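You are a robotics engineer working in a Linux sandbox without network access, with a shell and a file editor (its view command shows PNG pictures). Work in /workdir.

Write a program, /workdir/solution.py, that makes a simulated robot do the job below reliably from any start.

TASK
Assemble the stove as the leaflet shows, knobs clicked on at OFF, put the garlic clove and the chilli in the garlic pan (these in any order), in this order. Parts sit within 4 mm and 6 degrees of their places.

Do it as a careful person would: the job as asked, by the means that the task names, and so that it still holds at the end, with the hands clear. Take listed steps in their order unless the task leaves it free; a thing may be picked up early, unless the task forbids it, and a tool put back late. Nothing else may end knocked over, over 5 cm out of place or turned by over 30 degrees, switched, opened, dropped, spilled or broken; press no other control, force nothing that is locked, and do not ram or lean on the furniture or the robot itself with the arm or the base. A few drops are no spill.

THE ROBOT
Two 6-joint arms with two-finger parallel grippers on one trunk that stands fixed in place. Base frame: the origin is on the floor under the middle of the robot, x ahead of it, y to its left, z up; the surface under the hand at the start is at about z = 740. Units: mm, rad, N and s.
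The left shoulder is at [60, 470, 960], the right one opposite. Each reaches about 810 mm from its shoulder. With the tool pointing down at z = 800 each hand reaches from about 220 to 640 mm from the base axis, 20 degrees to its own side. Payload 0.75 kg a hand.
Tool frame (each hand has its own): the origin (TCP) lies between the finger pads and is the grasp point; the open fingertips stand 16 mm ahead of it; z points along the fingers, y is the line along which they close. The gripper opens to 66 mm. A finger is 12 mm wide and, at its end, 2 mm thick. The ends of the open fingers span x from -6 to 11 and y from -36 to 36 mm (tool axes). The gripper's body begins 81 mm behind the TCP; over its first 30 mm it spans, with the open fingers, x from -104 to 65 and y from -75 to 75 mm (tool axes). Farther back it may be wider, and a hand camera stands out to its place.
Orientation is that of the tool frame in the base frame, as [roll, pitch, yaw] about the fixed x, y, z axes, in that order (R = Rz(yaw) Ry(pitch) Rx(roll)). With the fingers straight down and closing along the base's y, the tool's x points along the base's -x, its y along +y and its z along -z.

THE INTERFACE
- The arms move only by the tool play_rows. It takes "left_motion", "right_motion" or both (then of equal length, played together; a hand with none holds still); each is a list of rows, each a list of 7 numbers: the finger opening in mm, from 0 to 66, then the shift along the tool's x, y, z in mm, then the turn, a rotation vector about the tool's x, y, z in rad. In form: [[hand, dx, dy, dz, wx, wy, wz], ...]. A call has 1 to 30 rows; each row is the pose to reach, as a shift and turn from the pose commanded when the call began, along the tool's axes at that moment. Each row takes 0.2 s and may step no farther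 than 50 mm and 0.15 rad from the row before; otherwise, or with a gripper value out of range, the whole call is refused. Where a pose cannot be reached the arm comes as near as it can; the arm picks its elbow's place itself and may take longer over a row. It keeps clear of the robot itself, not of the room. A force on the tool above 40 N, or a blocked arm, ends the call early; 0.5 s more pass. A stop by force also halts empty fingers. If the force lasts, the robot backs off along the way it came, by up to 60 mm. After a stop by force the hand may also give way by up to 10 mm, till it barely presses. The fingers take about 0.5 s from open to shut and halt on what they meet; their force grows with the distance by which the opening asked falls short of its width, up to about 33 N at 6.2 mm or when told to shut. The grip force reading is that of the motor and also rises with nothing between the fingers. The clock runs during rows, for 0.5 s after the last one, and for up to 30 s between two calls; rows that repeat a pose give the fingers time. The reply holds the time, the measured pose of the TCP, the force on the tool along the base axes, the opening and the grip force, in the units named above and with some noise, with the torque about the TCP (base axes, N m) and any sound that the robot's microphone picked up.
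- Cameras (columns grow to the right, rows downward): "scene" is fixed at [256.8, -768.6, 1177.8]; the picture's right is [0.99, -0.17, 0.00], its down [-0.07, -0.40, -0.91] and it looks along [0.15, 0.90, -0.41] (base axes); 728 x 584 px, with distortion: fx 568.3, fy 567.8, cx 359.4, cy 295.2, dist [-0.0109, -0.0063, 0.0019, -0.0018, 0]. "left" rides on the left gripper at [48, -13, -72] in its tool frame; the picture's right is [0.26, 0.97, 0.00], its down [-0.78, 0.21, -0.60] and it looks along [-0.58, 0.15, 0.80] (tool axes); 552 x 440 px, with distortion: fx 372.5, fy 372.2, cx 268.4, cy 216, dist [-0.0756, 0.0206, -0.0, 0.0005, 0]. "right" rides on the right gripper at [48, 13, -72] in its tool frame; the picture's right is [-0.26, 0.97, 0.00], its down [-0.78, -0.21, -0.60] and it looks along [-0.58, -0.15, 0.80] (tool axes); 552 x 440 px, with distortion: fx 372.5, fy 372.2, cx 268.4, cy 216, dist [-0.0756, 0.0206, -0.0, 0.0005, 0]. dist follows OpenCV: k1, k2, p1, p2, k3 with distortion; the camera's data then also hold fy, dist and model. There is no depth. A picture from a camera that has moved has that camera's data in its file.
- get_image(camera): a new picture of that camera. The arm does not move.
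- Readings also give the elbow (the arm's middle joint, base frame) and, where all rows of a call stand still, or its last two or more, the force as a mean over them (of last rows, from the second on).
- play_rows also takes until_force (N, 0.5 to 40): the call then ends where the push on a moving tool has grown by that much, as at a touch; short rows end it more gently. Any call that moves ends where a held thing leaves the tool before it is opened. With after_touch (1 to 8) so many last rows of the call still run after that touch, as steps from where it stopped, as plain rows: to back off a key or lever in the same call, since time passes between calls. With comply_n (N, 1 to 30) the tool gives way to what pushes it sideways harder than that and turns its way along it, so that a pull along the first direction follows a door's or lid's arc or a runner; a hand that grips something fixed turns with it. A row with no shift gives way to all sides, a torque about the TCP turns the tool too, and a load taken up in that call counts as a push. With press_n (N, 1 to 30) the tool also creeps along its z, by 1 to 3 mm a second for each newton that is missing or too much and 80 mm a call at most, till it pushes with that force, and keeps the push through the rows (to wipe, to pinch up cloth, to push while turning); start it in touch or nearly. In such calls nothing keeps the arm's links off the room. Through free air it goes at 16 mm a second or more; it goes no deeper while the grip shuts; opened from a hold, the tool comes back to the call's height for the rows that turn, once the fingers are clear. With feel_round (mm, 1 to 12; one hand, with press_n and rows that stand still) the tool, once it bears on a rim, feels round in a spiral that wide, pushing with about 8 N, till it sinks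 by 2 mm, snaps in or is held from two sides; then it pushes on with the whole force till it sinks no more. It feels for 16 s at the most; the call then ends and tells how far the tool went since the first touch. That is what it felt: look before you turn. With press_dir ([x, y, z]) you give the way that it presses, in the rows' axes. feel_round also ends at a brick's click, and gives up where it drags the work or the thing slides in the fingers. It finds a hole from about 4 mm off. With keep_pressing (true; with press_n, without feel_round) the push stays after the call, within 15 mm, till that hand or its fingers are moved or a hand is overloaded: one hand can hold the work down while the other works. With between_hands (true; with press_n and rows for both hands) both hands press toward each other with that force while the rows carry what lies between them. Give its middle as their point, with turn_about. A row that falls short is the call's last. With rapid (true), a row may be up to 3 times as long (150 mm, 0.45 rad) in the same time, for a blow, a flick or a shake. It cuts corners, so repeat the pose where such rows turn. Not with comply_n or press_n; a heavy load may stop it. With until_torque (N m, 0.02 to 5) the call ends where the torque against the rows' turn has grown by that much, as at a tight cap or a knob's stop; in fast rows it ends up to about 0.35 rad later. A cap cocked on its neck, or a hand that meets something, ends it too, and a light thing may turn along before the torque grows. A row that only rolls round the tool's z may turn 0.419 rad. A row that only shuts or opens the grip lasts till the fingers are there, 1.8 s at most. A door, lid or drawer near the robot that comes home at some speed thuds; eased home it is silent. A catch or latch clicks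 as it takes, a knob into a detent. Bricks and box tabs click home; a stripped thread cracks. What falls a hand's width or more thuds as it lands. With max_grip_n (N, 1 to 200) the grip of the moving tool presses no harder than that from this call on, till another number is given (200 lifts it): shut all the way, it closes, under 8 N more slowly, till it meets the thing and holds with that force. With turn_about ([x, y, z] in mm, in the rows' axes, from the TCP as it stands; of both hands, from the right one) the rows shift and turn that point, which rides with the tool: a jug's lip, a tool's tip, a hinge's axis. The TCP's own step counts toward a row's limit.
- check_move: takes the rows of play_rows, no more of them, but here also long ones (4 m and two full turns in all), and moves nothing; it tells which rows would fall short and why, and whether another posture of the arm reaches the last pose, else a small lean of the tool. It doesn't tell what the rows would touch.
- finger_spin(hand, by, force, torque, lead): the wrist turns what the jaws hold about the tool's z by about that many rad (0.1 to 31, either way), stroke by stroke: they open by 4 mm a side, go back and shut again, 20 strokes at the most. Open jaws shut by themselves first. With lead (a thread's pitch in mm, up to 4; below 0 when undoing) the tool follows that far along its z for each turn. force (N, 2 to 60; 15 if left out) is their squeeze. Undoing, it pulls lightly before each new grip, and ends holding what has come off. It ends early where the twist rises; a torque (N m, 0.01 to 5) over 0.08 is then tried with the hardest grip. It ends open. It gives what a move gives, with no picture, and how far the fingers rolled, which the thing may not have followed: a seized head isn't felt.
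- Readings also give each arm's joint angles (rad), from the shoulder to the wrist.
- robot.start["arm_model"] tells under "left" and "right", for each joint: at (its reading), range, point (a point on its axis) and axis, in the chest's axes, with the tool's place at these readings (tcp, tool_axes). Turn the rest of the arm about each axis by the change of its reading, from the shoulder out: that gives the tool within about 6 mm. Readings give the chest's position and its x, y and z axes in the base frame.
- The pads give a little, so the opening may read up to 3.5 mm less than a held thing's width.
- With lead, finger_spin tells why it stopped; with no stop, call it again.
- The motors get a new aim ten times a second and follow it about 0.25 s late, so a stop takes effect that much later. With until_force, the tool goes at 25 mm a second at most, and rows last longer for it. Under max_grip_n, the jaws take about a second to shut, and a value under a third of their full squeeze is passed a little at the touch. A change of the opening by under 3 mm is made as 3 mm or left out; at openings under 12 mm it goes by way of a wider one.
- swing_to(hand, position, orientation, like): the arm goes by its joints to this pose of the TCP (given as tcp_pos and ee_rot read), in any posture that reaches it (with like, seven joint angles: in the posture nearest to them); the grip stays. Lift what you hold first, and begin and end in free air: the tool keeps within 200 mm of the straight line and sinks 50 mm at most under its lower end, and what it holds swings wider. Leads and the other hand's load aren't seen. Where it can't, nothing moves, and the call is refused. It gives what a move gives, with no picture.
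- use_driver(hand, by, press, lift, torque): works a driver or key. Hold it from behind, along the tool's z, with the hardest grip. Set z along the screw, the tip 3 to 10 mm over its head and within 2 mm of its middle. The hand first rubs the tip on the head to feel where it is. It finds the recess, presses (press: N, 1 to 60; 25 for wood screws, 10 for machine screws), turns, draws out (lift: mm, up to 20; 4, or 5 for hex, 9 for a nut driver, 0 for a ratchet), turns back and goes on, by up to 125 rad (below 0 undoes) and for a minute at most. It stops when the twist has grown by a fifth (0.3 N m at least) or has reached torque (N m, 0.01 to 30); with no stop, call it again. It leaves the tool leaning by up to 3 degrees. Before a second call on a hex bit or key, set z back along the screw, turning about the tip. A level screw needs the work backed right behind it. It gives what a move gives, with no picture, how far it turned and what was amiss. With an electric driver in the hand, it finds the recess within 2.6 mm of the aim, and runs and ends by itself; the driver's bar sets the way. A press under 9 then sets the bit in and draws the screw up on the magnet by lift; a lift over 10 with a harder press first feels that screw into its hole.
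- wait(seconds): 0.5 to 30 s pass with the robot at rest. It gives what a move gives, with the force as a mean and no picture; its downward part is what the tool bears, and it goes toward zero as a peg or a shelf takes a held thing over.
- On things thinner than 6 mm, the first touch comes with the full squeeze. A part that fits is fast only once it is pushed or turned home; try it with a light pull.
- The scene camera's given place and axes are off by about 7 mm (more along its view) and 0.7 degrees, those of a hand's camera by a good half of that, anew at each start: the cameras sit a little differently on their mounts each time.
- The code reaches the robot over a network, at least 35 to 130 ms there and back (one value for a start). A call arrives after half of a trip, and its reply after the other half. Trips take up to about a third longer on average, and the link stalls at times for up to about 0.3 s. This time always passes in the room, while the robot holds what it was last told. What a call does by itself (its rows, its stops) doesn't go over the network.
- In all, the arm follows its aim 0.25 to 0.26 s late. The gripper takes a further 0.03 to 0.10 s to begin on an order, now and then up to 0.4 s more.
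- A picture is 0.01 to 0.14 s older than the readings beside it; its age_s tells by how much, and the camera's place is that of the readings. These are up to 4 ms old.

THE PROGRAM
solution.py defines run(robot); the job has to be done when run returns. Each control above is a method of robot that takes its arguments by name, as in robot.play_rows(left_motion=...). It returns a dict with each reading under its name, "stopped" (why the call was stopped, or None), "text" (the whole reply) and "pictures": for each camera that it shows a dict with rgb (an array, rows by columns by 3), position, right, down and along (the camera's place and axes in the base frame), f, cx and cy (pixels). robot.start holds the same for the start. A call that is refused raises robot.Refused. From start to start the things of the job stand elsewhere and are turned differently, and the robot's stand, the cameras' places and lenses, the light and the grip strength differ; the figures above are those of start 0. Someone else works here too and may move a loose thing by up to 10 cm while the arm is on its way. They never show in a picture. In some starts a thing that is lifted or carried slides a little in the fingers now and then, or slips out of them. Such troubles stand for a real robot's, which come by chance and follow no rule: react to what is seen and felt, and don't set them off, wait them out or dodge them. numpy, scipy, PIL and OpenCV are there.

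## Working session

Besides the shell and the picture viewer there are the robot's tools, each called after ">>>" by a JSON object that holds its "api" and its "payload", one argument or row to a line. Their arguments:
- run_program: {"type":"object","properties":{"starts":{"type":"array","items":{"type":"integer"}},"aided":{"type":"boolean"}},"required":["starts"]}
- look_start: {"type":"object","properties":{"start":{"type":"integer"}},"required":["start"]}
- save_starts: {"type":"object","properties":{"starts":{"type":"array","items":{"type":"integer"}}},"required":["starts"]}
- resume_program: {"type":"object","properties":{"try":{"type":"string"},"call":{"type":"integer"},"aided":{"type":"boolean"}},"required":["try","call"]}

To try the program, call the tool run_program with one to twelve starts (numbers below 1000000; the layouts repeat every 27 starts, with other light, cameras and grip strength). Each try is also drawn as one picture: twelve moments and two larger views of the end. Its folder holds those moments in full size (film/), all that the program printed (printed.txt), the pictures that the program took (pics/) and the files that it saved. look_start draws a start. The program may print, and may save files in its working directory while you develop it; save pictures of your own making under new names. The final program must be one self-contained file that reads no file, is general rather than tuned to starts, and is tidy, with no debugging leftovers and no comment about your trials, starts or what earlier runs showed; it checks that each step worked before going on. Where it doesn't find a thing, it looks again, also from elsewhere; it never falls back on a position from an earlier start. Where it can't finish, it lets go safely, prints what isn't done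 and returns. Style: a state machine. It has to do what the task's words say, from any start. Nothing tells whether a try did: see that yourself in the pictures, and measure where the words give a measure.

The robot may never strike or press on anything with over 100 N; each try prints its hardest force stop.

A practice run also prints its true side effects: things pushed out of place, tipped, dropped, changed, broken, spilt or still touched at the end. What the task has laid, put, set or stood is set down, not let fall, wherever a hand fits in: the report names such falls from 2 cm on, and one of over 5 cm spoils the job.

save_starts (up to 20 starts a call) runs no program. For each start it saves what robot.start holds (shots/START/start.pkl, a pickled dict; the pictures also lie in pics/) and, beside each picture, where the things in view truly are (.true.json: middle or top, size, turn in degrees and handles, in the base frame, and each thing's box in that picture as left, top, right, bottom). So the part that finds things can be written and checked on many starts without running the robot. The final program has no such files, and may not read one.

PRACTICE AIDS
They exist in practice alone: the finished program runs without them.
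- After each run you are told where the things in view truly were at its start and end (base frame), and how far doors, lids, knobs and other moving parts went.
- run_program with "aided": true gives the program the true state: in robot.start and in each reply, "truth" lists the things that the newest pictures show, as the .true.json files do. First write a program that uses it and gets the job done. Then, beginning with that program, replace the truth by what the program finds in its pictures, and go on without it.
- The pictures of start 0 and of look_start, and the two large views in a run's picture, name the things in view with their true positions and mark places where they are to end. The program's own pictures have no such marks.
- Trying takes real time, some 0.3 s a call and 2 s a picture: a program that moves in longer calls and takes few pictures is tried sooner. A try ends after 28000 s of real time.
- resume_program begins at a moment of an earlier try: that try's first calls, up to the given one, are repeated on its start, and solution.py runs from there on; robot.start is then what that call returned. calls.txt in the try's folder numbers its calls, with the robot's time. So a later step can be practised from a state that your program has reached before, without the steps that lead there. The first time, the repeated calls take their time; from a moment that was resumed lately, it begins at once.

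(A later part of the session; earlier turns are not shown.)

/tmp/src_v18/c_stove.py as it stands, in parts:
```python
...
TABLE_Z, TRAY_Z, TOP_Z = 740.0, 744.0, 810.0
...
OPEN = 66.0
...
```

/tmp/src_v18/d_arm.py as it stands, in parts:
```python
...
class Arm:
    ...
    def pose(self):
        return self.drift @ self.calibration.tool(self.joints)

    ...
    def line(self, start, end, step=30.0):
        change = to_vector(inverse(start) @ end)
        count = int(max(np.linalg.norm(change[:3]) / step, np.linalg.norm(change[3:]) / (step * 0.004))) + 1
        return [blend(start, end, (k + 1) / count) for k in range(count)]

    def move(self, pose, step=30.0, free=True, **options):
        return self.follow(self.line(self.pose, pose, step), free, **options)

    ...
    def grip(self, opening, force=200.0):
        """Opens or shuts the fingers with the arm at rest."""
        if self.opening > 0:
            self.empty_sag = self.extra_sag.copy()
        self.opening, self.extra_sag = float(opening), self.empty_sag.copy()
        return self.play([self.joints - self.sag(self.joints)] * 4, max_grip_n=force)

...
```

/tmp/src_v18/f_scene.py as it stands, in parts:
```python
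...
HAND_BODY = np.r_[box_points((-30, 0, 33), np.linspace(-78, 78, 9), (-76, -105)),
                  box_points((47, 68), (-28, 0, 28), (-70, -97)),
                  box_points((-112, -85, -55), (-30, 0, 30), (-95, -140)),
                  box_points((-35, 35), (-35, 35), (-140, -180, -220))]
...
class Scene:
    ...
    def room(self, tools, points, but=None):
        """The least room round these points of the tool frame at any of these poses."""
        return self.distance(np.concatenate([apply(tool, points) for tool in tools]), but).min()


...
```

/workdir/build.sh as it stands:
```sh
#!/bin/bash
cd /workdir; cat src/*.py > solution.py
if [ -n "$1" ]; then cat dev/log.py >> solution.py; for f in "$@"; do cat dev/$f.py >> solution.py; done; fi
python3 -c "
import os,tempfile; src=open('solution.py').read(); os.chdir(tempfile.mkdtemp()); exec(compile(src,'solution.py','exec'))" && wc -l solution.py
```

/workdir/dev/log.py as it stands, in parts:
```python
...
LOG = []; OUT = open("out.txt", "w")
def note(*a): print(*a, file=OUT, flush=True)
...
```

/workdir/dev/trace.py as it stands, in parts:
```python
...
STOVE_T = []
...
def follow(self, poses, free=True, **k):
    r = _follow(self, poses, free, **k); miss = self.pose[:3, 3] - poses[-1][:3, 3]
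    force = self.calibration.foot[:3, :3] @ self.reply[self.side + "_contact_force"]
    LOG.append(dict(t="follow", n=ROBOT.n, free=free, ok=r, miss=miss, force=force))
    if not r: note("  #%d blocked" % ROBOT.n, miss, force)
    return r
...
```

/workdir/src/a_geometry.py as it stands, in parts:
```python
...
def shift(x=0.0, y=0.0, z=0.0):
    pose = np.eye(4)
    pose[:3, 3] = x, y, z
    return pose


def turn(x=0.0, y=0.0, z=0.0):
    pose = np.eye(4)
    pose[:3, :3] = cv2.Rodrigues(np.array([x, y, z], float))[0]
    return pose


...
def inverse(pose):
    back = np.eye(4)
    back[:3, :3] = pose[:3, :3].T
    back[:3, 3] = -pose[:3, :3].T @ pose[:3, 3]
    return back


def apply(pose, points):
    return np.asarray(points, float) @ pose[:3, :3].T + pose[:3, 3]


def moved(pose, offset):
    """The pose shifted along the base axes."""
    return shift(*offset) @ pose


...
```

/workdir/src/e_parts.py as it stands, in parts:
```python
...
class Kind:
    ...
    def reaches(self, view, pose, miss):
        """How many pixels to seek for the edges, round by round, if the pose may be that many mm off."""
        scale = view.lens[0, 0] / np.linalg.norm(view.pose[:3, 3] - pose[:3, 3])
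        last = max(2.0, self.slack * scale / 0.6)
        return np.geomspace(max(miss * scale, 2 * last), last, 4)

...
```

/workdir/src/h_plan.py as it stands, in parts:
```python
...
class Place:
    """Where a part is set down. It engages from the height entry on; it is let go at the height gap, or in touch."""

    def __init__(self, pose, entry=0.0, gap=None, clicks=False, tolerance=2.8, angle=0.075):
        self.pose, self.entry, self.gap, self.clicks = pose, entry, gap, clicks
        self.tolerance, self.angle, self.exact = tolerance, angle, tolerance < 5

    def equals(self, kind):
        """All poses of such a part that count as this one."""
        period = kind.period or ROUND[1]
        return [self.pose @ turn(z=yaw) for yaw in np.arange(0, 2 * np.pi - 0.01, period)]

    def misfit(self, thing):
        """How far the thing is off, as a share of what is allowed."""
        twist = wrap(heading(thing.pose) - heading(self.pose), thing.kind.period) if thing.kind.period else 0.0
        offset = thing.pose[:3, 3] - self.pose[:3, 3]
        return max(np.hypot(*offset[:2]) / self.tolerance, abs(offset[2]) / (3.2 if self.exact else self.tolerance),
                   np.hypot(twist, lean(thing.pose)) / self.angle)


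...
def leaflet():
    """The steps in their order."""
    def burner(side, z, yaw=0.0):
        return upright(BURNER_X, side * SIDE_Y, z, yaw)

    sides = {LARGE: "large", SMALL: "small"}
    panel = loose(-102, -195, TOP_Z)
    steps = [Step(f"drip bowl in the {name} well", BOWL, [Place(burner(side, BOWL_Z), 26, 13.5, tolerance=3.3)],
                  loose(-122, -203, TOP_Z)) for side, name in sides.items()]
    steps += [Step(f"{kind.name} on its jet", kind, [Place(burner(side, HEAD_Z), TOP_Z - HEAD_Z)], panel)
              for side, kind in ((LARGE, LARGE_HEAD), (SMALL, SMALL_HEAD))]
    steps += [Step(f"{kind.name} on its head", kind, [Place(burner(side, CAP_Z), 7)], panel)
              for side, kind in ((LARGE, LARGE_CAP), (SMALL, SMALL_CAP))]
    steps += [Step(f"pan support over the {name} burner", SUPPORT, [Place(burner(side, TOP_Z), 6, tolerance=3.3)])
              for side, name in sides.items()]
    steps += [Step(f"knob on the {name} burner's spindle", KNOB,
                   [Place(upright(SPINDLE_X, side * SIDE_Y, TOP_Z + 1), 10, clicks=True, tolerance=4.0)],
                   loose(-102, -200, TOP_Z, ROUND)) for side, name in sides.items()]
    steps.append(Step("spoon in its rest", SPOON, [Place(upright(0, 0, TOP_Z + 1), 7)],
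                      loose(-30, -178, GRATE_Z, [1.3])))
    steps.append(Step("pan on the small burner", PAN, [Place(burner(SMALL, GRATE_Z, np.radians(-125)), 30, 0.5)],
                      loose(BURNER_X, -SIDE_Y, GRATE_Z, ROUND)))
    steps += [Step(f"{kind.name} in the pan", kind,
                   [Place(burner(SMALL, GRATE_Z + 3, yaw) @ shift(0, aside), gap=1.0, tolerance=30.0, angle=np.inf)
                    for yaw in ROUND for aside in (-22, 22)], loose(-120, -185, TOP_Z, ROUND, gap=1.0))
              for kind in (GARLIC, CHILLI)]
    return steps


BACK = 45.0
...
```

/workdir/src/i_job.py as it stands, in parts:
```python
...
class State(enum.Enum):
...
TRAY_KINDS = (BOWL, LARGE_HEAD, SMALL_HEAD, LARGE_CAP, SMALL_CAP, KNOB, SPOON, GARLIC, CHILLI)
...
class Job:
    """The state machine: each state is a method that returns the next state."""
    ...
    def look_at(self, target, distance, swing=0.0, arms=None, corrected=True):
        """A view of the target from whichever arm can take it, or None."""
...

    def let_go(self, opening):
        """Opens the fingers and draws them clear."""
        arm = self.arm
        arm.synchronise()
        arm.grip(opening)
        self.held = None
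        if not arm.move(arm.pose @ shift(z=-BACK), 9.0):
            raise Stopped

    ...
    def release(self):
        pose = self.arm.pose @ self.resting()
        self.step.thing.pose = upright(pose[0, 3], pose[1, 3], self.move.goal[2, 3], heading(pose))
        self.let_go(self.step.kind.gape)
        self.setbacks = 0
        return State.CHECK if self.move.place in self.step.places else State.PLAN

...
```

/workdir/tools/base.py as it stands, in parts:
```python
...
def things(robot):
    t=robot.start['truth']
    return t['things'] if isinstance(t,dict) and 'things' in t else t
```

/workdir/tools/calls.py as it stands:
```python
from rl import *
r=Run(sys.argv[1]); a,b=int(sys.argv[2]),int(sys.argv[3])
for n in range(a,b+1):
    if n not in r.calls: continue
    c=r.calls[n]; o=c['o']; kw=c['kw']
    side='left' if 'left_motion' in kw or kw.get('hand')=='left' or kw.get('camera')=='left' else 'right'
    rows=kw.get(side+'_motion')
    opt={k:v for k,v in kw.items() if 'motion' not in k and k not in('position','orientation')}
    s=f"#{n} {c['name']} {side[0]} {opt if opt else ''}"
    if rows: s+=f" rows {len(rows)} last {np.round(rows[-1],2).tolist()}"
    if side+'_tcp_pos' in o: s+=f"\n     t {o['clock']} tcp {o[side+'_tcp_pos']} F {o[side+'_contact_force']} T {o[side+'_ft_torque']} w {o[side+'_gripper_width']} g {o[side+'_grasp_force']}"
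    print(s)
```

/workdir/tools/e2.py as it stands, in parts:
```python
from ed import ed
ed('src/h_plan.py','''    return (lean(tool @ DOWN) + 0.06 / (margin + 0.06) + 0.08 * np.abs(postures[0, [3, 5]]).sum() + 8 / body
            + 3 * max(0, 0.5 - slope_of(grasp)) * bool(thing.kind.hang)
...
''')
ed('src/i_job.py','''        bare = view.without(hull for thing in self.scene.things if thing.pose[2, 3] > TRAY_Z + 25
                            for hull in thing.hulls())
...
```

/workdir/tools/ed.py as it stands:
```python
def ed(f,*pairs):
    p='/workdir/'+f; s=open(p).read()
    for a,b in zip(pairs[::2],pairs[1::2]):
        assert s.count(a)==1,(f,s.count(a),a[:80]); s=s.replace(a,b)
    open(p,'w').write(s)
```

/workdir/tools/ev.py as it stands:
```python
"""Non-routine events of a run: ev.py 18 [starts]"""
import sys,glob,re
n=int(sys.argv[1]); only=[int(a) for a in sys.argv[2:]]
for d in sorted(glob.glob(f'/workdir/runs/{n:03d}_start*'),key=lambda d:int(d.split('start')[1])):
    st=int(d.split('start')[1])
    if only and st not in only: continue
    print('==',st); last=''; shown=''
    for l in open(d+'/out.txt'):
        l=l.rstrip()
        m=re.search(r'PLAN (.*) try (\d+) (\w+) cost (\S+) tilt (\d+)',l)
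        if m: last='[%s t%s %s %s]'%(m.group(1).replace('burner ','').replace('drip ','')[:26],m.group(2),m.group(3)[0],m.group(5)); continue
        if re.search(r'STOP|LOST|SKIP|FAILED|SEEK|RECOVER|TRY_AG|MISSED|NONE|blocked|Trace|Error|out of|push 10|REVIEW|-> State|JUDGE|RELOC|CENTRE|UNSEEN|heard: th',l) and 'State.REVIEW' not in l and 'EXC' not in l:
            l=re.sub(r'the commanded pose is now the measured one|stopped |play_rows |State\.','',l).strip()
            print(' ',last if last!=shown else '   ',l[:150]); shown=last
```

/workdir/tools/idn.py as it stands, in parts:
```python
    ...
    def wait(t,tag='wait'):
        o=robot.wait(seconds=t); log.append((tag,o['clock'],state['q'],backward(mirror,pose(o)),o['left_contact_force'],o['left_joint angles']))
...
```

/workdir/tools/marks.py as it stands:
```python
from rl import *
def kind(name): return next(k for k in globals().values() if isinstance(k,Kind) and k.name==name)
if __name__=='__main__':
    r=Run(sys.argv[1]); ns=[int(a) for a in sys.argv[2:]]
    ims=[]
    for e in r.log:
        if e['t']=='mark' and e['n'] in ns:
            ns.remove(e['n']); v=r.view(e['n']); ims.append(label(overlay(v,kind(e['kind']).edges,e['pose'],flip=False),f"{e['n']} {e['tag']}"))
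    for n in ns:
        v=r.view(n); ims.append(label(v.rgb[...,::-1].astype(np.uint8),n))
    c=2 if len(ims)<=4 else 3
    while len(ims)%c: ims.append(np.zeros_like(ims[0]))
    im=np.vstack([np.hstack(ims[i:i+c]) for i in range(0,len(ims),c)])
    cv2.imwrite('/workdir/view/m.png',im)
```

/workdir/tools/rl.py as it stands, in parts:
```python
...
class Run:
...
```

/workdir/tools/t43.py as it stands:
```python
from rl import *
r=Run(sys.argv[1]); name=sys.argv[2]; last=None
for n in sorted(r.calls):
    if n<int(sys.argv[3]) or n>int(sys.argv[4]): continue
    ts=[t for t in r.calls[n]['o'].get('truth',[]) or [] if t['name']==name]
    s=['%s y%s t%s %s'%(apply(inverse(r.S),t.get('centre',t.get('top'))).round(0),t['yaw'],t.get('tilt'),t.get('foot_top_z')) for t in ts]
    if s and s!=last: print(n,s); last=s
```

>>> {"api": "run_program", "payload": {
  "starts": [1,3,6,8],
  "aided": true
}}

```text
start 1: the program ran to its end; ended at 292 s after 152 calls; force stops 0; side effects: none; picture: runs/019_start1/film.png
truly, at the start (base frame, mm): table stove body middle [411.0, 182.0, 780.0], turned -94.0 degrees; drip bowl middle [630.0, -175.0, 757.0], turned -90.0 degrees; large burner head middle [333.0, -130.0, 766.0], turned -90.0 degrees; large burner cap middle [435.0, -292.0, 749.0], turned -90.0 degrees; pan support middle [610.0, 584.0, 761.0], turned -90.0 degrees; drip bowl middle [458.0, -175.0, 757.0], turned -90.0 degrees; small burner head middle [670.0, -295.0, 766.0], turned -90.0 degrees; small burner cap middle [333.0, -210.0, 749.0], turned -90.0 degrees; pan support middle [402.0, 583.0, 761.0], turned -90.0 degrees; stirring spoon middle [581.0, -358.0, 757.0], turned -90.0 degrees; garlic pan middle [706.0, 193.0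, 770.0], turned -90.0 degrees; stove knob middle [333.0, -285.0, 756.0], turned -65.0 degrees; stove knob middle [333.0, -350.0, 756.0], turned -130.0 degrees; garlic clove middle [506.0, -295.0, 753.0], turned -20.0 degrees; pan top [705.0, 257.0, 744.0], turned -90.0 degrees; chilli middle [591.0, -294.0, 752.0], turned 5.0 degrees
truly, at the end (base frame, mm): table stove body middle [411.0, 182.0, 780.0], turned -94.0 degrees; drip bowl middle [437.0, 49.0, 805.0], turned -77.0 degrees; large burner head middle [333.0, -130.0, 766.0], turned -90.0 degrees; large burner cap middle [435.0, -292.0, 749.0], turned -90.0 degrees; pan support middle [610.0, 584.0, 761.0], turned -90.0 degrees; drip bowl middle [454.0, 307.0, 805.0], turned -43.0 degrees; small burner head middle [670.0, -295.0, 766.0], turned -90.0 degrees; small burner cap middle [333.0, -210.0, 749.0], turned -90.0 degrees; pan support middle [402.0, 583.0, 761.0], turned -90.0 degrees; stirring spoon middle [581.0, -358.0, 757.0], turned -90.0 degrees; garlic pan middle [706.0, 193.0, 770.0], turned -90.0 degrees; stove knob middle [333.0, -285.0, 756.0], turned -65.0 degrees; stove knob middle [333.0, -350.0, 756.0], turned -130.0 degrees; garlic clove middle [506.0, -295.0, 753.0], turned -20.0 degrees; chilli middle [591.0, -294.0, 752.0], turned 5.0 degrees; dishcloth middle [414.0, -603.0, 753.0], its own corners [[555.0, -570.0, 741.0], [494.0, -715.0, 741.0], [298.0, -598.0, 741.0], [350.0, -442.0, 741.0]], 41% lying open
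All done.

start 3: the program ran to its end; ended at 304 s after 156 calls; force stops 0; side effects: none; picture: runs/019_start3/film.png
truly, at the start (base frame, mm): table stove body middle [397.0, 248.0, 780.0], turned -94.0 degrees; drip bowl middle [584.0, -139.0, 757.0], turned -94.0 degrees; large burner head middle [291.0, -74.0, 766.0], turned -94.0 degrees; large burner cap middle [382.0, -243.0, 749.0], turned -94.0 degrees; pan support middle [551.0, 636.0, 761.0], turned -89.0 degrees; drip bowl middle [413.0, -128.0, 757.0], turned -94.0 degrees; small burner head middle [616.0, -262.0, 766.0], turned -94.0 degrees; small burner cap middle [286.0, -154.0, 749.0], turned -94.0 degrees; pan support middle [343.0, 633.0, 761.0], turned -89.0 degrees; stirring spoon middle [522.0, -319.0, 757.0], turned -94.0 degrees; garlic pan middle [660.0, 176.0, 770.0], turned -90.0 degrees; stove knob middle [281.0, -229.0, 756.0], turned -69.0 degrees; stove knob middle [276.0, -294.0, 756.0], turned -134.0 degrees; garlic clove middle [452.0, -250.0, 753.0], turned -24.0 degrees; pan top [660.0, 240.0, 744.0], turned -90.0 degrees; chilli middle [537.0, -255.0, 752.0], turned 1.0 degrees
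truly, at the end (base frame, mm): table stove body middle [397.0, 248.0, 780.0], turned -94.0 degrees; drip bowl middle [423.0, 114.0, 805.0], turned -82.0 degrees; large burner head middle [291.0, -74.0, 766.0], turned -94.0 degrees; large burner cap middle [382.0, -243.0, 749.0], turned -94.0 degrees; pan support middle [551.0, 636.0, 761.0], turned -89.0 degrees; drip bowl middle [440.0, 377.0, 805.0], turned -33.0 degrees; small burner head middle [616.0, -262.0, 766.0], turned -94.0 degrees; small burner cap middle [286.0, -154.0, 749.0], turned -94.0 degrees; pan support middle [343.0, 633.0, 761.0], turned -89.0 degrees; stirring spoon middle [523.0, -319.0, 757.0], turned -94.0 degrees; garlic pan middle [660.0, 176.0, 770.0], turned -90.0 degrees; stove knob middle [281.0, -229.0, 756.0], turned -69.0 degrees; stove knob middle [276.0, -294.0, 756.0], turned -134.0 degrees; garlic clove middle [452.0, -250.0, 753.0], turned -24.0 degrees; chilli middle [537.0, -255.0, 752.0], turned 1.0 degrees; dishcloth middle [364.0, -553.0, 753.0], its own corners [[505.0, -520.0, 741.0], [444.0, -665.0, 741.0], [248.0, -548.0, 741.0], [300.0, -392.0, 741.0]], 41% lying open
All done.

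start 6: the program ran to its end; ended at 349 s after 180 calls; force stops 0; side effects: none; picture: runs/019_start6/film.png
truly, at the start (base frame, mm): table stove body middle [385.0, 251.0, 780.0], turned -89.0 degrees; drip bowl middle [580.0, -125.0, 757.0], turned -90.0 degrees; large burner head middle [283.0, -80.0, 766.0], turned -90.0 degrees; large burner cap middle [385.0, -242.0, 749.0], turned -90.0 degrees; pan support middle [553.0, 615.0, 761.0], turned 88.0 degrees; drip bowl middle [408.0, -125.0, 757.0], turned -90.0 degrees; small burner head middle [620.0, -245.0, 766.0], turned -90.0 degrees; small burner cap middle [283.0, -160.0, 749.0], turned -90.0 degrees; pan support middle [351.0, 630.0, 761.0], turned -90.0 degrees; stirring spoon middle [531.0, -308.0, 757.0], turned -90.0 degrees; garlic pan middle [659.0, 187.0, 770.0], turned -93.0 degrees; stove knob middle [283.0, -235.0, 756.0], turned -65.0 degrees; stove knob middle [283.0, -300.0, 756.0], turned -130.0 degrees; garlic clove middle [456.0, -245.0, 753.0], turned -20.0 degrees; pan top [662.0, 251.0, 744.0], turned -93.0 degrees; chilli middle [541.0, -243.0, 752.0], turned 5.0 degrees
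truly, at the end (base frame, mm): table stove body middle [385.0, 251.0, 780.0], turned -89.0 degrees; drip bowl middle [419.0, 383.0, 805.0], turned 1.0 degrees; large burner head middle [283.0, -80.0, 766.0], turned -90.0 degrees; large burner cap middle [385.0, -242.0, 749.0], turned -90.0 degrees; pan support middle [553.0, 615.0, 761.0], turned 88.0 degrees; drip bowl middle [422.0, 123.0, 805.0], turned -105.0 degrees; small burner head middle [620.0, -245.0, 766.0], turned -90.0 degrees; small burner cap middle [283.0, -160.0, 749.0], turned -90.0 degrees; pan support middle [351.0, 630.0, 761.0], turned -90.0 degrees; stirring spoon middle [531.0, -308.0, 757.0], turned -90.0 degrees; garlic pan middle [659.0, 187.0, 770.0], turned -93.0 degrees; stove knob middle [283.0, -235.0, 756.0], turned -65.0 degrees; stove knob middle [283.0, -300.0, 756.0], turned -130.0 degrees; garlic clove middle [456.0, -245.0, 753.0], turned -20.0 degrees; chilli middle [541.0, -243.0, 752.0], turned 5.0 degrees; dishcloth middle [364.0, -553.0, 753.0], its own corners [[505.0, -519.0, 741.0], [445.0, -665.0, 741.0], [249.0, -548.0, 741.0], [300.0, -392.0, 741.0]], 41% lying open
All done.

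start 8: the program ran to its end; ended at 692 s after 355 calls; force stops 0; side effects: none; picture: runs/019_start8/film.png
truly, at the start (base frame, mm): table stove body middle [415.0, 281.0, 780.0], turned -88.0 degrees; drip bowl middle [631.0, -79.0, 757.0], turned -91.0 degrees; large burner head middle [335.0, -28.0, 766.0], turned -91.0 degrees; large burner cap middle [434.0, -192.0, 749.0], turned -91.0 degrees; pan support middle [608.0, 659.0, 761.0], turned -91.0 degrees; drip bowl middle [459.0, -75.0, 757.0], turned -91.0 degrees; small burner head middle [669.0, -199.0, 766.0], turned -91.0 degrees; small burner cap middle [333.0, -108.0, 749.0], turned -91.0 degrees; pan support middle [400.0, 662.0, 761.0], turned -91.0 degrees; stirring spoon middle [578.0, -261.0, 757.0], turned -91.0 degrees; garlic pan middle [706.0, 204.0, 770.0], turned -89.0 degrees; stove knob middle [332.0, -183.0, 756.0], turned -66.0 degrees; stove knob middle [331.0, -248.0, 756.0], turned -131.0 degrees; garlic clove middle [504.0, -196.0, 753.0], turned -21.0 degrees; pan top [705.0, 268.0, 744.0], turned -89.0 degrees; chilli middle [589.0, -196.0, 752.0], turned 4.0 degrees
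truly, at the end (base frame, mm): table stove body middle [415.0, 280.0, 780.0], turned -88.0 degrees; large burner head middle [335.0, -28.0, 766.0], turned -91.0 degrees; large burner cap middle [434.0, -192.0, 749.0], turned -91.0 degrees; pan support middle [608.0, 659.0, 761.0], turned -91.0 degrees; drip bowl middle [445.0, 409.0, 805.0], turned -42.0 degrees; small burner cap middle [333.0, -108.0, 749.0], turned -91.0 degrees; pan support middle [400.0, 662.0, 761.0], turned -91.0 degrees; stirring spoon middle [578.0, -261.0, 757.0], turned -91.0 degrees; garlic pan middle [706.0, 204.0, 770.0], turned -89.0 degrees; stove knob middle [332.0, -183.0, 756.0], turned -66.0 degrees; stove knob middle [331.0, -248.0, 756.0], turned -131.0 degrees; garlic clove middle [504.0, -196.0, 753.0], turned -21.0 degrees; pan top [705.0, 268.0, 744.0], turned -89.0 degrees; chilli middle [589.0, -196.0, 752.0], turned 4.0 degrees; dishcloth middle [414.0, -503.0, 753.0], its own corners [[555.0, -469.0, 741.0], [495.0, -614.0, 741.0], [299.0, -498.0, 741.0], [350.0, -342.0, 741.0]], 41% lying open; grate tray middle [504.0, 660.0, 746.0], turned -91.0 degrees
Not done: drip bowl in the large well; drip bowl in the small well
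```

```bash
cd /workdir/tools; python ev.py 19 | grep -v JUDGE | cut -c1-170 | head -60; grep -h "load\|CHECK\|PLAN" ../runs/019_start{1,3,6}/out.txt | cut -c1-175
```

```text
== 1
== 3
== 6
  [bowl in the large well t2 l 44] #120 RELOCATE False (384.3 236.5 0.0|0.0 0.0 6)
      CHECK FAILED PLAN 6.63
== 8
  [bowl in the large well t2 l 44] #119 track d[ 0. -0.  0.] NONE 0.13 (35.8 128.8 792.2|0.0 0.0 60) T(22 130 813|12 -49)
      #121 track d[-0.1  0.  -0. ] NONE 0.11 (35.8 128.8 792.2|0.0 0.0 60) T(22 130 813|12 -49)
      #123 track d[0.  0.2 0.2] NONE 0.16 (35.8 128.8 792.2|0.0 0.0 60) T(22 130 813|12 -49)
      #126 track d[-0.  -0.1 -0.1] NONE 0.11 (35.8 128.8 792.2|0.0 0.0 60) T(22 130 813|12 -49)
      CHECK FAILED SEEK 0.43
      #127 SEEK PLAN None
  [bowl in the large well t4 l 44] #192 track d[0. 0. 0.] NONE 0.35 (36.1 129.6 792.2|0.0 0.0 90) T(38 127 805|0 -47)
      #194 track d[-0.3  0.1 -0.1] NONE 0.55 (36.1 129.6 792.2|0.0 0.0 90) T(38 127 805|0 -47)
      #196 track d[-0.   0.2  0.1] NONE 0.55 (36.1 129.6 792.2|0.0 0.0 90) T(38 127 805|0 -47)
      #199 track d[ 0.1  0.  -0. ] NONE 0.44 (36.1 129.6 792.2|0.0 0.0 90) T(33 127 805|0 -44)
      CHECK FAILED SEEK 0.36
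      #200 SEEK PLAN None
      #208 PLAN -> SURVEY drip bowl in the large well
      #242 PLAN -> SURVEY drip bowl in the large well
      #265 PLAN -> SURVEY drip bowl in the large well
      #287 PLAN -> SURVEY drip bowl in the large well
      #309 PLAN -> SURVEY drip bowl in the large well
      #331 PLAN -> SURVEY drip bowl in the large well
      #353 PLAN -> FINISH drip bowl in the large well
#68 t=152 PLAN drip bowl in the large well try 1 right cost 3.4 tilt 44 from (70.4 -353.1 743.1|-0.0 -0.0 -0) to (-122.0 -203.0 810.0|0.0 0.0 15)
   #78 load d[-0.4  0.2  0. ] 0.95  slid (1.4 -9.1 -17.9|-3.9 15.3 1) at (-127.1 -201.0 848.9|-8.2 13.8 17) T(-128 -198 861|16 -70) w 7.3
#93 t=191 PLAN drip bowl in the large well try 2 left cost 2.6 tilt 44 from (-121.0 -200.7 810.0|0.0 0.0 15) to (35.0 130.0 792.2|0.0 0.0 45)
   #105 load d[0. 0. 0.] 0.80  slid (2.8 2.5 -14.3|-5.8 -9.3 1) at (34.1 121.1 863.8|1.9 -10.7 45) T(34 118 876|11 -39) w 8.8
   #109 load d[-0.1 -0.8 -0.4] 0.72  slid (2.9 2.5 -14.7|-5.9 -9.4 1) at (34.4 129.7 810.7|-0.3 -10.9 44) T(33 128 823|11 -40) w 8.8
   CHECK done 0.66
#117 t=235 PLAN drip bowl in the small well try 1 right cost 2.6 tilt 44 from (242.1 -341.8 743.0|-0.1 -0.1 -0) to (35.0 -130.0 792.2|0.0 0.0 15)
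   #127 load d[0. 0. 0.] 0.86  slid (-3.2 -13.5 -22.5|6.7 19.7 -3) at (34.6 -131.0 853.0|1.6 20.7 12) T(36 -125 865|21 -72) w 6.6
   #138 load d[0. 0. 0.] 0.92  slid (-2.5 -9.0 -13.1|5.5 12.2 -2) at (36.7 -133.2 811.0|0.2 13.1 15) T(37 -129 823|13 -71) w 7.3
   CHECK done 0.29
#150 PLAN -> State.REVIEW None
#68 t=154 PLAN drip bowl in the large well try 1 right cost 3.4 tilt 44 from (41.8 -372.5 743.1|-0.1 -0.0 -0) to (-122.0 -203.0 810.0|0.0 0.0 15)
   #78 load d[-0.3  0.1  0.2] 0.71  slid (12.5 -17.5 -33.1|-14.3 25.2 2) at (-114.5 -207.4 837.6|-20.7 20.3 17) T(-119 -203 848|31 -82) w 7.3
#91 t=194 PLAN drip bowl in the large well try 2 left cost 2.5 tilt 44 from (-121.2 -202.8 810.0|0.0 0.0 15) to (35.0 130.0 792.2|0.0 0.0 60)
   #104 load d[ 0.1 -0.6 -0.5] 0.87  slid (14.7 0.0 -20.1|-18.1 -5.0 2) at (38.7 132.7 855.6|-4.5 -18.9 62) T(37 128 868|20 -26) w 6.3
   #110 load d[ 0.1 -0.5 -0.5] 0.98  slid (11.5 -0.3 -13.1|-12.7 -3.4 2) at (35.2 132.5 810.7|-3.8 -12.6 59) T(34 129 823|13 -29) w 6.9
   CHECK done 0.57
#121 t=244 PLAN drip bowl in the small well try 1 right cost 2.6 tilt 44 from (213.7 -373.3 743.1|-0.2 0.1 0) to (35.0 -130.0 792.2|0.0 0.0 15)
   #133 load d[0. 0. 0.] 0.83  slid (-1.7 -16.0 -23.5|5.8 20.9 -3) at (36.7 -134.0 852.8|0.0 21.8 13) T(37 -128 864|22 -77) w 6.6
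   #142 load d[0. 0. 0.] 0.92  slid (-0.3 -10.2 -13.5|3.7 12.5 -2) at (35.7 -133.4 810.6|-0.2 13.3 14) T(36 -130 823|13 -76) w 6.9
   CHECK done 0.60
#154 PLAN -> State.REVIEW None
#68 t=156 PLAN drip bowl in the large well try 1 right cost 3.3 tilt 44 from (189.0 -378.4 744.2|0.1 0.3 -0) to (-122.0 -203.0 810.0|0.0 0.0 45)
   #78 load d[-0.4  0.4  0.4] 0.93  slid (-1.7 -10.8 -17.1|5.2 15.3 -1) at (-125.5 -202.1 847.5|-7.0 14.6 44) T(-128 -197 858|16 -46) w 7.4
#89 t=193 PLAN drip bowl in the large well try 2 left cost 2.4 tilt 44 from (-120.3 -202.1 810.0|0.0 0.0 45) to (35.0 130.0 792.2|0.0 0.0 90)
   #102 load d[-0.1 -0.4 -0.3] 0.93  slid (12.0 -1.8 -19.6|-16.8 4.9 -1) at (29.3 130.7 854.3|-4.8 -17.0 89) T(29 127 866|18 -4) w 7.1
   #108 load d[-0.3 -0.3 -0.4] 0.97  slid (9.5 -0.8 -14.3|-12.6 3.9 -1) at (36.4 131.5 810.4|-4.0 -12.2 91) T(36 128 823|13 -2) w 7.4
   CHECK FAILED PLAN 6.63
#127 t=259 PLAN drip bowl in the large well try 3 left cost 2.1 tilt 33 from (40.0 151.3 802.2|-2.3 -11.5 -0) to (35.0 130.0 792.2|0.0 0.0 0)
   #136 load d[-0.4 -0.3 -0.4] 0.92  slid (-3.1 14.3 -21.7|-0.4 -19.9 -2) at (29.6 132.7 853.6|-0.9 -20.4 -2) T(30 127 865|21 -4) w 7.1
   #141 load d[-0.4 -0.2 -0.4] 0.83  slid (-2.9 9.9 -14.2|-0.7 -13.4 -2) at (36.5 132.3 811.0|-1.1 -13.2 0) T(37 129 823|14 -1) w 7.4
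   CHECK done 0.37
#149 t=294 PLAN drip bowl in the small well try 1 right cost 2.7 tilt 44 from (17.8 -375.4 742.1|-0.3 -0.1 -0) to (35.0 -130.0 792.2|0.0 0.0 -15)
   #159 load d[0. 0. 0.] 0.82  slid (1.5 -16.3 -24.8|-6.3 21.8 3) at (28.1 -130.1 851.4|-0.9 22.7 -11) T(28 -124 863|23 -105) w 6.5
   #166 load d[0. 0. 0.] 0.93  slid (-0.7 -10.2 -12.3|-4.0 12.1 2) at (36.1 -133.3 810.8|-0.6 12.6 -15) T(36 -129 822|13 -106) w 7.4
   CHECK done 0.51
#178 PLAN -> State.REVIEW None
```

```bash
cd /workdir/tools; sed -n '/try 2 left/,/CHECK/p' ../runs/019_start6/out.txt | cut -c1-150 | head -16;  python t43.py 19_6 "drip bowl" 106 120 | cut -c1-170;  python calls.py 19_6 111 114 | cut -c1-170; python t43.py 19_8 "drip bowl" 110 120 | cut -c1-170; python t43.py 19_8 "drip bowl" 185 200 | cut -c1-170; python marks.py 19_8 119 192 194 199
```

```text
#89 t=193 PLAN drip bowl in the large well try 2 left cost 2.4 tilt 44 from (-120.3 -202.1 810.0|0.0 0.0 45) to (35.0 130.0 792.2|0.0 0.0 90)
   #92 track d[0. 0. 0.] 0.94 (-120.0 -201.9 810.8|0.3 0.4 45) was (-0.3 -0.1 -0.8|0.0 0.0 0) T(-121 -201 823|0 -47)
   #98 grasp CARRY w 9.6 32.8 (-0.5 -1.1 -0.2|0.0 0.2 0)
   #102 load d[-0.1 -0.4 -0.3] 0.93  slid (12.0 -1.8 -19.6|-16.8 4.9 -1) at (29.3 130.7 854.3|-4.8 -17.0 89) T(29 127 866|18 -4) w 7.1
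     #103 bring 65: (-3.3 -7.2 63.7|0.1 -0.1 0) [1.7, -0.7, 1.1]
     #104 bring 47: (-2.6 -7.0 46.5|0.1 -0.1 0) [1.9, 0.0, 1.9]
     #107 bring 33: (-0.2 -4.5 33.3|-0.1 0.2 0) [3.1, 1.0, 1.0]
   #108 load d[-0.3 -0.3 -0.4] 0.97  slid (9.5 -0.8 -14.3|-12.6 3.9 -1) at (36.4 131.5 810.4|-4.0 -12.2 91) T(36 128 823|13 -2) w 7.4
     #111 bring 30: (-1.0 -3.0 30.2|0.1 -0.1 -0) [-1.7, -0.8, -1.3]
     #112 bring 16: (0.1 -1.4 19.1|-0.3 0.4 -0) [-1.1, 0.0, 4.5]
     #113 bring 14: (-0.0 -0.7 14.9|0.0 0.2 0) [-1.7, -0.9, 5.1]
   #117 track d[0. 0. 0.] 0.71 (40.3 152.2 801.1|-0.5 -0.4 -0) was (-5.3 -22.9 -8.9|0.0 0.0 90) T(40 148 815|13 -2)
   #119 track d[-0.3  0.3 -0.1] 0.89 (40.1 151.6 802.6|-0.7 -6.6 -0) was (0.2 0.6 -1.5|-0.5 -0.4 0) T(40 148 815|13 -2)
#120 RELOCATE False (384.3 236.5 0.0|0.0 0.0 6)
   CHECK FAILED PLAN 6.63
106 ['[ 37. 127. 823.] y-1.0 t13 [788.0, 858.0]', '[  16. -376.  757.] y-90.0 t0 [744.0, 771.0]']
107 ['[ 36. 128. 823.] y-1.0 t13 [788.0, 857.0]', '[  16. -376.  757.] y-90.0 t0 [744.0, 771.0]']
109 ['[ 36. 129. 821.] y-1.0 t12 [789.0, 854.0]', '[  16. -376.  757.] y-90.0 t0 [744.0, 771.0]']
110 ['[ 35. 129. 821.] y0.0 t12 [789.0, 853.0]', '[  16. -376.  757.] y-90.0 t0 [744.0, 771.0]']
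111 ['[ 36. 128. 821.] y-1.0 t12 [789.0, 854.0]', '[  16. -376.  757.] y-90.0 t0 [744.0, 771.0]']
112 ['[ 37. 129. 815.] y-1.0 t7 [789.0, 841.0]', '[  16. -376.  757.] y-90.0 t0 [744.0, 771.0]']
113 ['[ 36. 130. 813.] y0.0 t6 [790.0, 836.0]', '[  16. -376.  757.] y-90.0 t0 [744.0, 771.0]']
114 ['[ 36. 131. 811.] y0.0 t4 [791.0, 830.0]', '[  16. -376.  757.] y-90.0 t0 [744.0, 771.0]']
115 ['[ 40. 148. 815.] y-1.0 t13 [781.0, 848.0]', '[  16. -376.  757.] y-90.0 t0 [744.0, 771.0]']
#111 play_rows l  rows 2 last [0.0, -5.24, -6.52, -7.39, -0.02, -0.01, 0.03]
     t 229.4 tcp [444.9, 449.5, 853.5] F [-1.7, -0.8, -1.3] T [-0.38, 0.09, -0.06] w 7.8 g 33.1
#112 play_rows l  rows 4 last [0.0, 4.25, 18.2, 13.85, 0.02, 0.0, -0.03]
     t 230.8 tcp [446.0, 451.4, 842.0] F [-1.1, 0.0, 4.5] T [-0.46, 0.22, -0.2] w 8.4 g 33.4
#113 play_rows l  rows 3 last [0.0, 1.62, 2.75, 3.08, -0.01, 0.01, -0.0]
     t 232.1 tcp [445.8, 452.1, 837.8] F [-1.7, -0.9, 5.1] T [-0.55, 0.19, -0.02] w 8.7 g 32.4
#114 play_rows l {'max_grip_n': 200.0} rows 4 last [18.0, -2.88, -5.29, -4.56, 0.01, -0.01, 0.01]
     t 233.5 tcp [444.3, 452.4, 837.8] F [-2.8, -2.1, -1.3] T [0.1, -0.08, -0.02] w 18.6 g 0.0
110 ['[ 203. -367.  757.] y-91.0 t0 [744.0, 771.0]', '[ 36. 129. 822.] y-32.0 t12 [788.0, 855.0]']
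112 ['[ 203. -367.  757.] y-91.0 t0 [744.0, 771.0]', '[ 36. 129. 822.] y-32.0 t12 [788.0, 856.0]']
113 ['[ 203. -367.  757.] y-91.0 t0 [744.0, 771.0]', '[ 36. 129. 821.] y-32.0 t12 [788.0, 855.0]']
114 ['[ 203. -367.  757.] y-91.0 t0 [744.0, 771.0]', '[ 36. 130. 816.] y-32.0 t8 [789.0, 842.0]']
115 ['[ 203. -367.  757.] y-91.0 t0 [744.0, 771.0]', '[ 37. 130. 813.] y-33.0 t6 [790.0, 837.0]']
116 ['[ 203. -367.  757.] y-91.0 t0 [744.0, 771.0]', '[ 37. 130. 811.] y-33.0 t4 [791.0, 830.0]']
117 ['[ 203. -367.  757.] y-91.0 t0 [744.0, 771.0]', '[ 22. 130. 813.] y-47.0 t12 [778.0, 848.0]']
185 ['[ 38. 129. 829.] y1.0 t6 [806.0, 852.0]', '[ 26. 132. 811.] y-47.0 t7 [785.0, 837.0]']
186 ['[ 38. 129. 829.] y1.0 t5 [807.0, 851.0]', '[ 26. 132. 811.] y-47.0 t7 [785.0, 837.0]']
187 ['[ 38. 129. 826.] y1.0 t2 [810.0, 843.0]', '[ 26. 132. 811.] y-47.0 t7 [785.0, 837.0]']
188 ['[ 38. 129. 826.] y1.0 t2 [811.0, 842.0]', '[ 26. 132. 811.] y-47.0 t7 [785.0, 837.0]']
189 ['[ 40. 132. 819.] y3.0 t3 [800.0, 838.0]', '[ 38. 131. 805.] y-45.0 t0 [792.0, 819.0]']
190 ['[ 33. 150. 822.] y3.0 t14 [788.0, 857.0]', '[ 38. 131. 805.] y-45.0 t0 [792.0, 819.0]']
191 ['[ 46. 117. 870.] y0.0 t54 [791.0, 948.0]', '[ 38. 127. 805.] y-45.0 t0 [792.0, 819.0]']
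193 ['[ 32. 117. 868.] y57.0 t75 [762.0, 975.0]', '[ 38. 127. 805.] y-45.0 t0 [792.0, 819.0]']
195 ['[ 37. 122. 867.] y-6.0 t81 [760.0, 974.0]', '[ 38. 127. 805.] y-45.0 t0 [792.0, 819.0]']
197 ['[ 34. 119. 868.] y24.0 t83 [760.0, 975.0]', '[ 33. 127. 805.] y-42.0 t0 [792.0, 819.0]']
198 ['[ 41. 119. 868.] y41.0 t86 [760.0, 976.0]', '[ 33. 127. 805.] y-42.0 t0 [792.0, 819.0]']
200 ['[ 40. 120. 867.] y40.0 t85 [759.0, 975.0]', '[ 33. 127. 805.] y-42.0 t0 [792.0, 819.0]']
```

View /workdir/view/m.png

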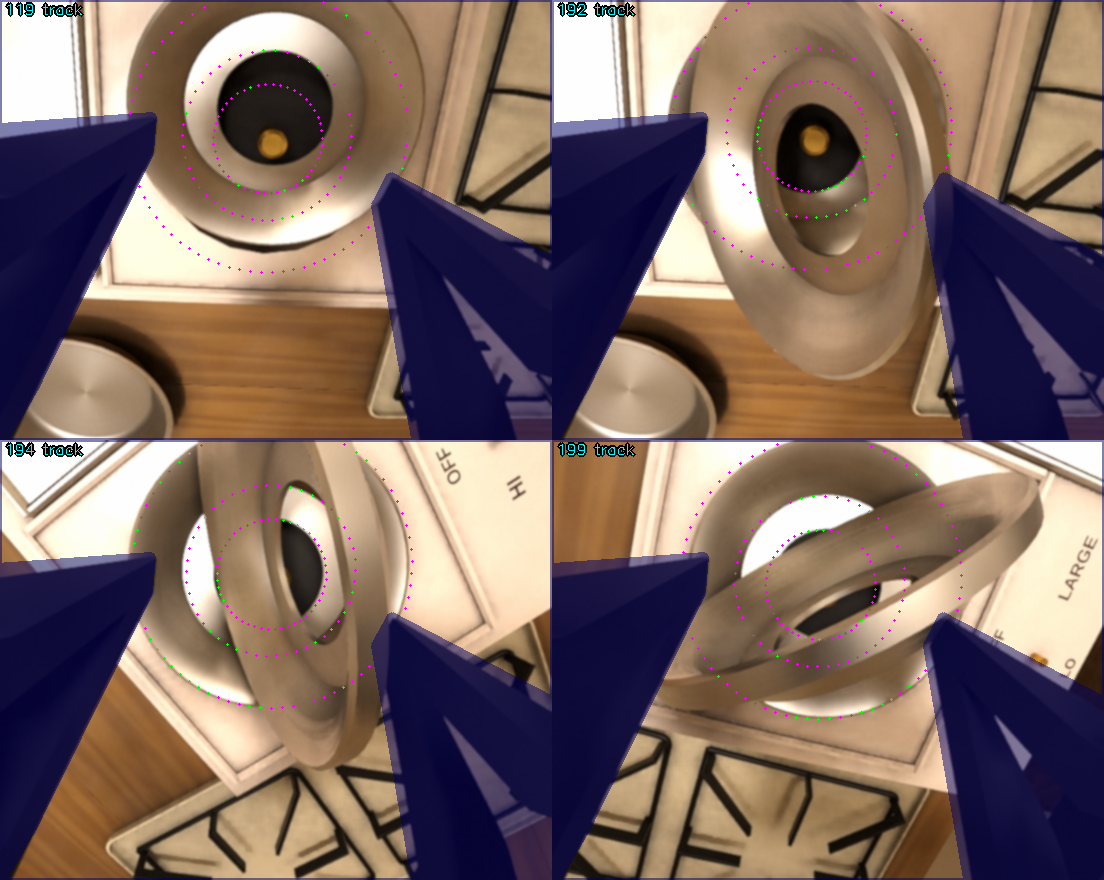

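```bash
cd /workdir/tools; cat > e3.py <<'E'
from ed import ed
ed('src/h_plan.py','''    """Where a part is set down. It engages from the height entry on; it is let go at the height gap, or in touch."""

    def __init__(self, pose, entry=0.0, gap=None, clicks=False, tolerance=2.8, angle=0.075):
        self.pose, self.entry, self.gap, self.clicks = pose, entry, gap, clicks
''','''    """Where a part is set down. It engages from the height entry on; it is let go at the height gap, or in touch.

    Where a finger then lies under it, the hand backs off level by the overlap before it rises.
    """

    def __init__(self, pose, entry=0.0, gap=None, overlap=0.0, clicks=False, tolerance=2.8, angle=0.075):
        self.pose, self.entry, self.gap, self.overlap, self.clicks = pose, entry, gap, overlap, clicks
''','''26, 13.5, tolerance''','''26, 13.5, 13, tolerance''')
ed('src/i_job.py','''    def let_go(self, opening):''','''    def let_go(self, opening, aside=(0, 0, 0)):''',
'''        if not arm.move(arm.pose @ shift(z=-BACK), 9.0):
''','''        clear = moved(arm.pose, aside)
        if not arm.follow(arm.line(arm.pose, clear, 2.5) + arm.line(clear, clear @ shift(z=-BACK), 9.0)):
''',
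'''        self.let_go(self.step.kind.gape)
        self.setbacks = 0
''','''        self.let_go(self.step.kind.gape, -self.move.place.overlap * self.move.goal[:3, :3] @ self.move.across)
        self.setbacks = 0
''')
E
python e3.py; grep -l "left the tool" ../runs/*/out.txt; python - <<'E'
from rl import *
for name in ('17_0','17_18','18_3','18_6','18_9'):
    r=Run(name)
    for n,c in r.calls.items():
        if 'left the tool' in (c['o'].get('text') or ''):
            kw=c['kw']; side='left' if 'left_motion' in kw else 'right'
            g=max(k for k in r.calls if k<n and 'max_grip_n' in r.calls[k]['kw'])
            print(name,n,side,'rows',len(kw[side+'_motion']),c['o']['stopped'][:60],'grip at',g,r.calls[g]['o'][side+'_tcp_pos'],'w',r.calls[g]['o'][side+'_gripper_width'],'-> ',c['o'][side+'_tcp_pos'],'w',c['o'][side+'_gripper_width'],'dt %.1f'%(c['o']['clock']-r.calls[g]['o']['clock']))
            for k in (n,n+1):
                tcp=np.array(c['o'][side+'_tcp_pos']); t=min(r.calls[k]['o']['truth'],key=lambda t:np.linalg.norm((t.get('centre',t.get('top'))-tcp)[:2])); print('   ',t['name'],t.get('centre'),t.get('tilt'))
E
```

```text
../runs/011_start0/out.txt
../runs/011_start18/out.txt
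../runs/014_start18/out.txt
../runs/017_start0/out.txt
../runs/017_start18/out.txt
../runs/018_start3/out.txt
../runs/018_start6/out.txt
../runs/018_start9/out.txt
17_0 99 right rows 23 stopped in row 10 (right hand): the held thing left the tool grip at 97 [435.4, -142.3, 772.4] w 9.9 ->  [430.2, -131.5, 901.1] w 0.0 dt 4.8
    drip bowl [445.0, -127.0, 764.0] 7
    drip bowl [445.0, -127.0, 764.0] 7
17_18 157 right rows 30 stopped in row 8 (right hand): the held thing left the tool; grip at 155 [516.4, -229.0, 778.8] w 10.1 ->  [510.8, -236.6, 888.0] w 0.0 dt 4.8
    drip bowl [539.0, -230.0, 757.0] 0
    drip bowl [539.0, -230.0, 757.0] 0
17_18 320 left rows 25 stopped in row 9 (left hand): the held thing left the tool;  grip at 318 [288.1, -71.8, 823.4] w 57.1 ->  [371.2, 23.5, 869.7] w 0.0 dt 4.5
    drip bowl [419.0, 15.0, 811.0] 5
    drip bowl [419.0, 16.0, 805.0] 0
18_3 233 left rows 30 stopped in row 9 (left hand): the held thing left the tool;  grip at 231 [301.7, -58.3, 776.9] w 53.8 ->  [304.8, -53.7, 873.9] w 39.3 dt 4.2
    large burner head [306.0, -14.0, 772.0] 115
    large burner head [309.0, -14.0, 771.0] 116
18_6 570 left rows 25 stopped in row 9 (left hand): the held thing left the tool;  grip at 568 [653.0, 331.5, 775.2] w 3.1 ->  [647.0, 331.7, 893.0] w 0.0 dt 4.4
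    pan None None
    pan None None
18_9 341 left rows 5 stopped in row 5 (left hand): the held thing left the tool;  grip at 340 [364.5, 90.2, 829.6] w 57.8 ->  [363.1, 92.4, 846.9] w 46.7 dt 1.9
    large burner cap [354.0, 82.0, 815.0] 0
    large burner cap [354.0, 82.0, 815.0] 0
```

```bash
cd /workdir; cat > dev/dropper.py <<'E'
def tweak(job): job.steps = [job.steps[k] for k in (2, 3, 4, 5, 8, 9, 10, 12, 13, 0)]
def _missing(self):
    kinds = [step.kind for step in leaflet() if step.kind in TRAY_KINDS]
    known = [thing.kind for thing in self.scene.things if thing.headed]
    return [kind for kind in dict.fromkeys(kinds) if known.count(kind) < kinds.count(kind)]
Job.missing = _missing
RNG = np.random.default_rng(int(time.time()))
def carry(self):
    arm, step = self.arm, self.step; up = moved(arm.pose, (0, 0, 100)); arm.move(up)
    for _ in range(30):
        a = RNG.choice([-1, 1]) * RNG.uniform(0.5, 1.4); pose = up @ turn(y=a) if RNG.random() < 0.5 else up @ turn(x=a)
        if arm.reaches(pose) and self.scene.room([pose], HAND_BODY) > 10: arm.move(pose); break
    arm.grip(OPEN); self.held = None; step.done = True; self.scene.things.remove(step.thing); arm.move(up); self.robot.wait(seconds=1.0); self.robot.get_image(camera="scene")
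    ts = [(apply(inverse(STOVE_T[0]), t["centre"]), t) for t in ROBOT.truth if t["name"] == step.kind.name]
    others = [t.pose[:3, 3] for t in self.scene.things if t.kind is step.kind] + DROPPED.get(step.kind, [])
    p, t = max(ts, key=lambda a: min([np.linalg.norm((a[0] - o)[:2]) for o in others] + [99])); DROPPED.setdefault(step.kind, []).append(p)
    note("DROP", step.kind.name, "by %.0f" % np.degrees(a), p, "moved %.0f" % np.linalg.norm((p - up[:3, 3])[:2]), "tilt", t.get("tilt"))
    for where, distance, swing in ((up[:3, 3] * [1, 1, 0] + [0, 0, TRAY_Z], 280, 0), (p, 200, 0), (p, 200, 1.1), (p, 200, -1.1)):
        if self.look_at(where, distance, swing): LOG.append(dict(t="fallen", n=ROBOT.n, kind=step.kind.name, p=p, truth=t, wide=distance > 250))
    return State.PLAN
Job.carry = carry; DROPPED = {}
def seek(self): self.step.done = True; return State.PLAN
Job.seek = seek
Job.review = lambda self: State.FINISH
E
./build.sh trace dropper
```

```text
1817 solution.py
```

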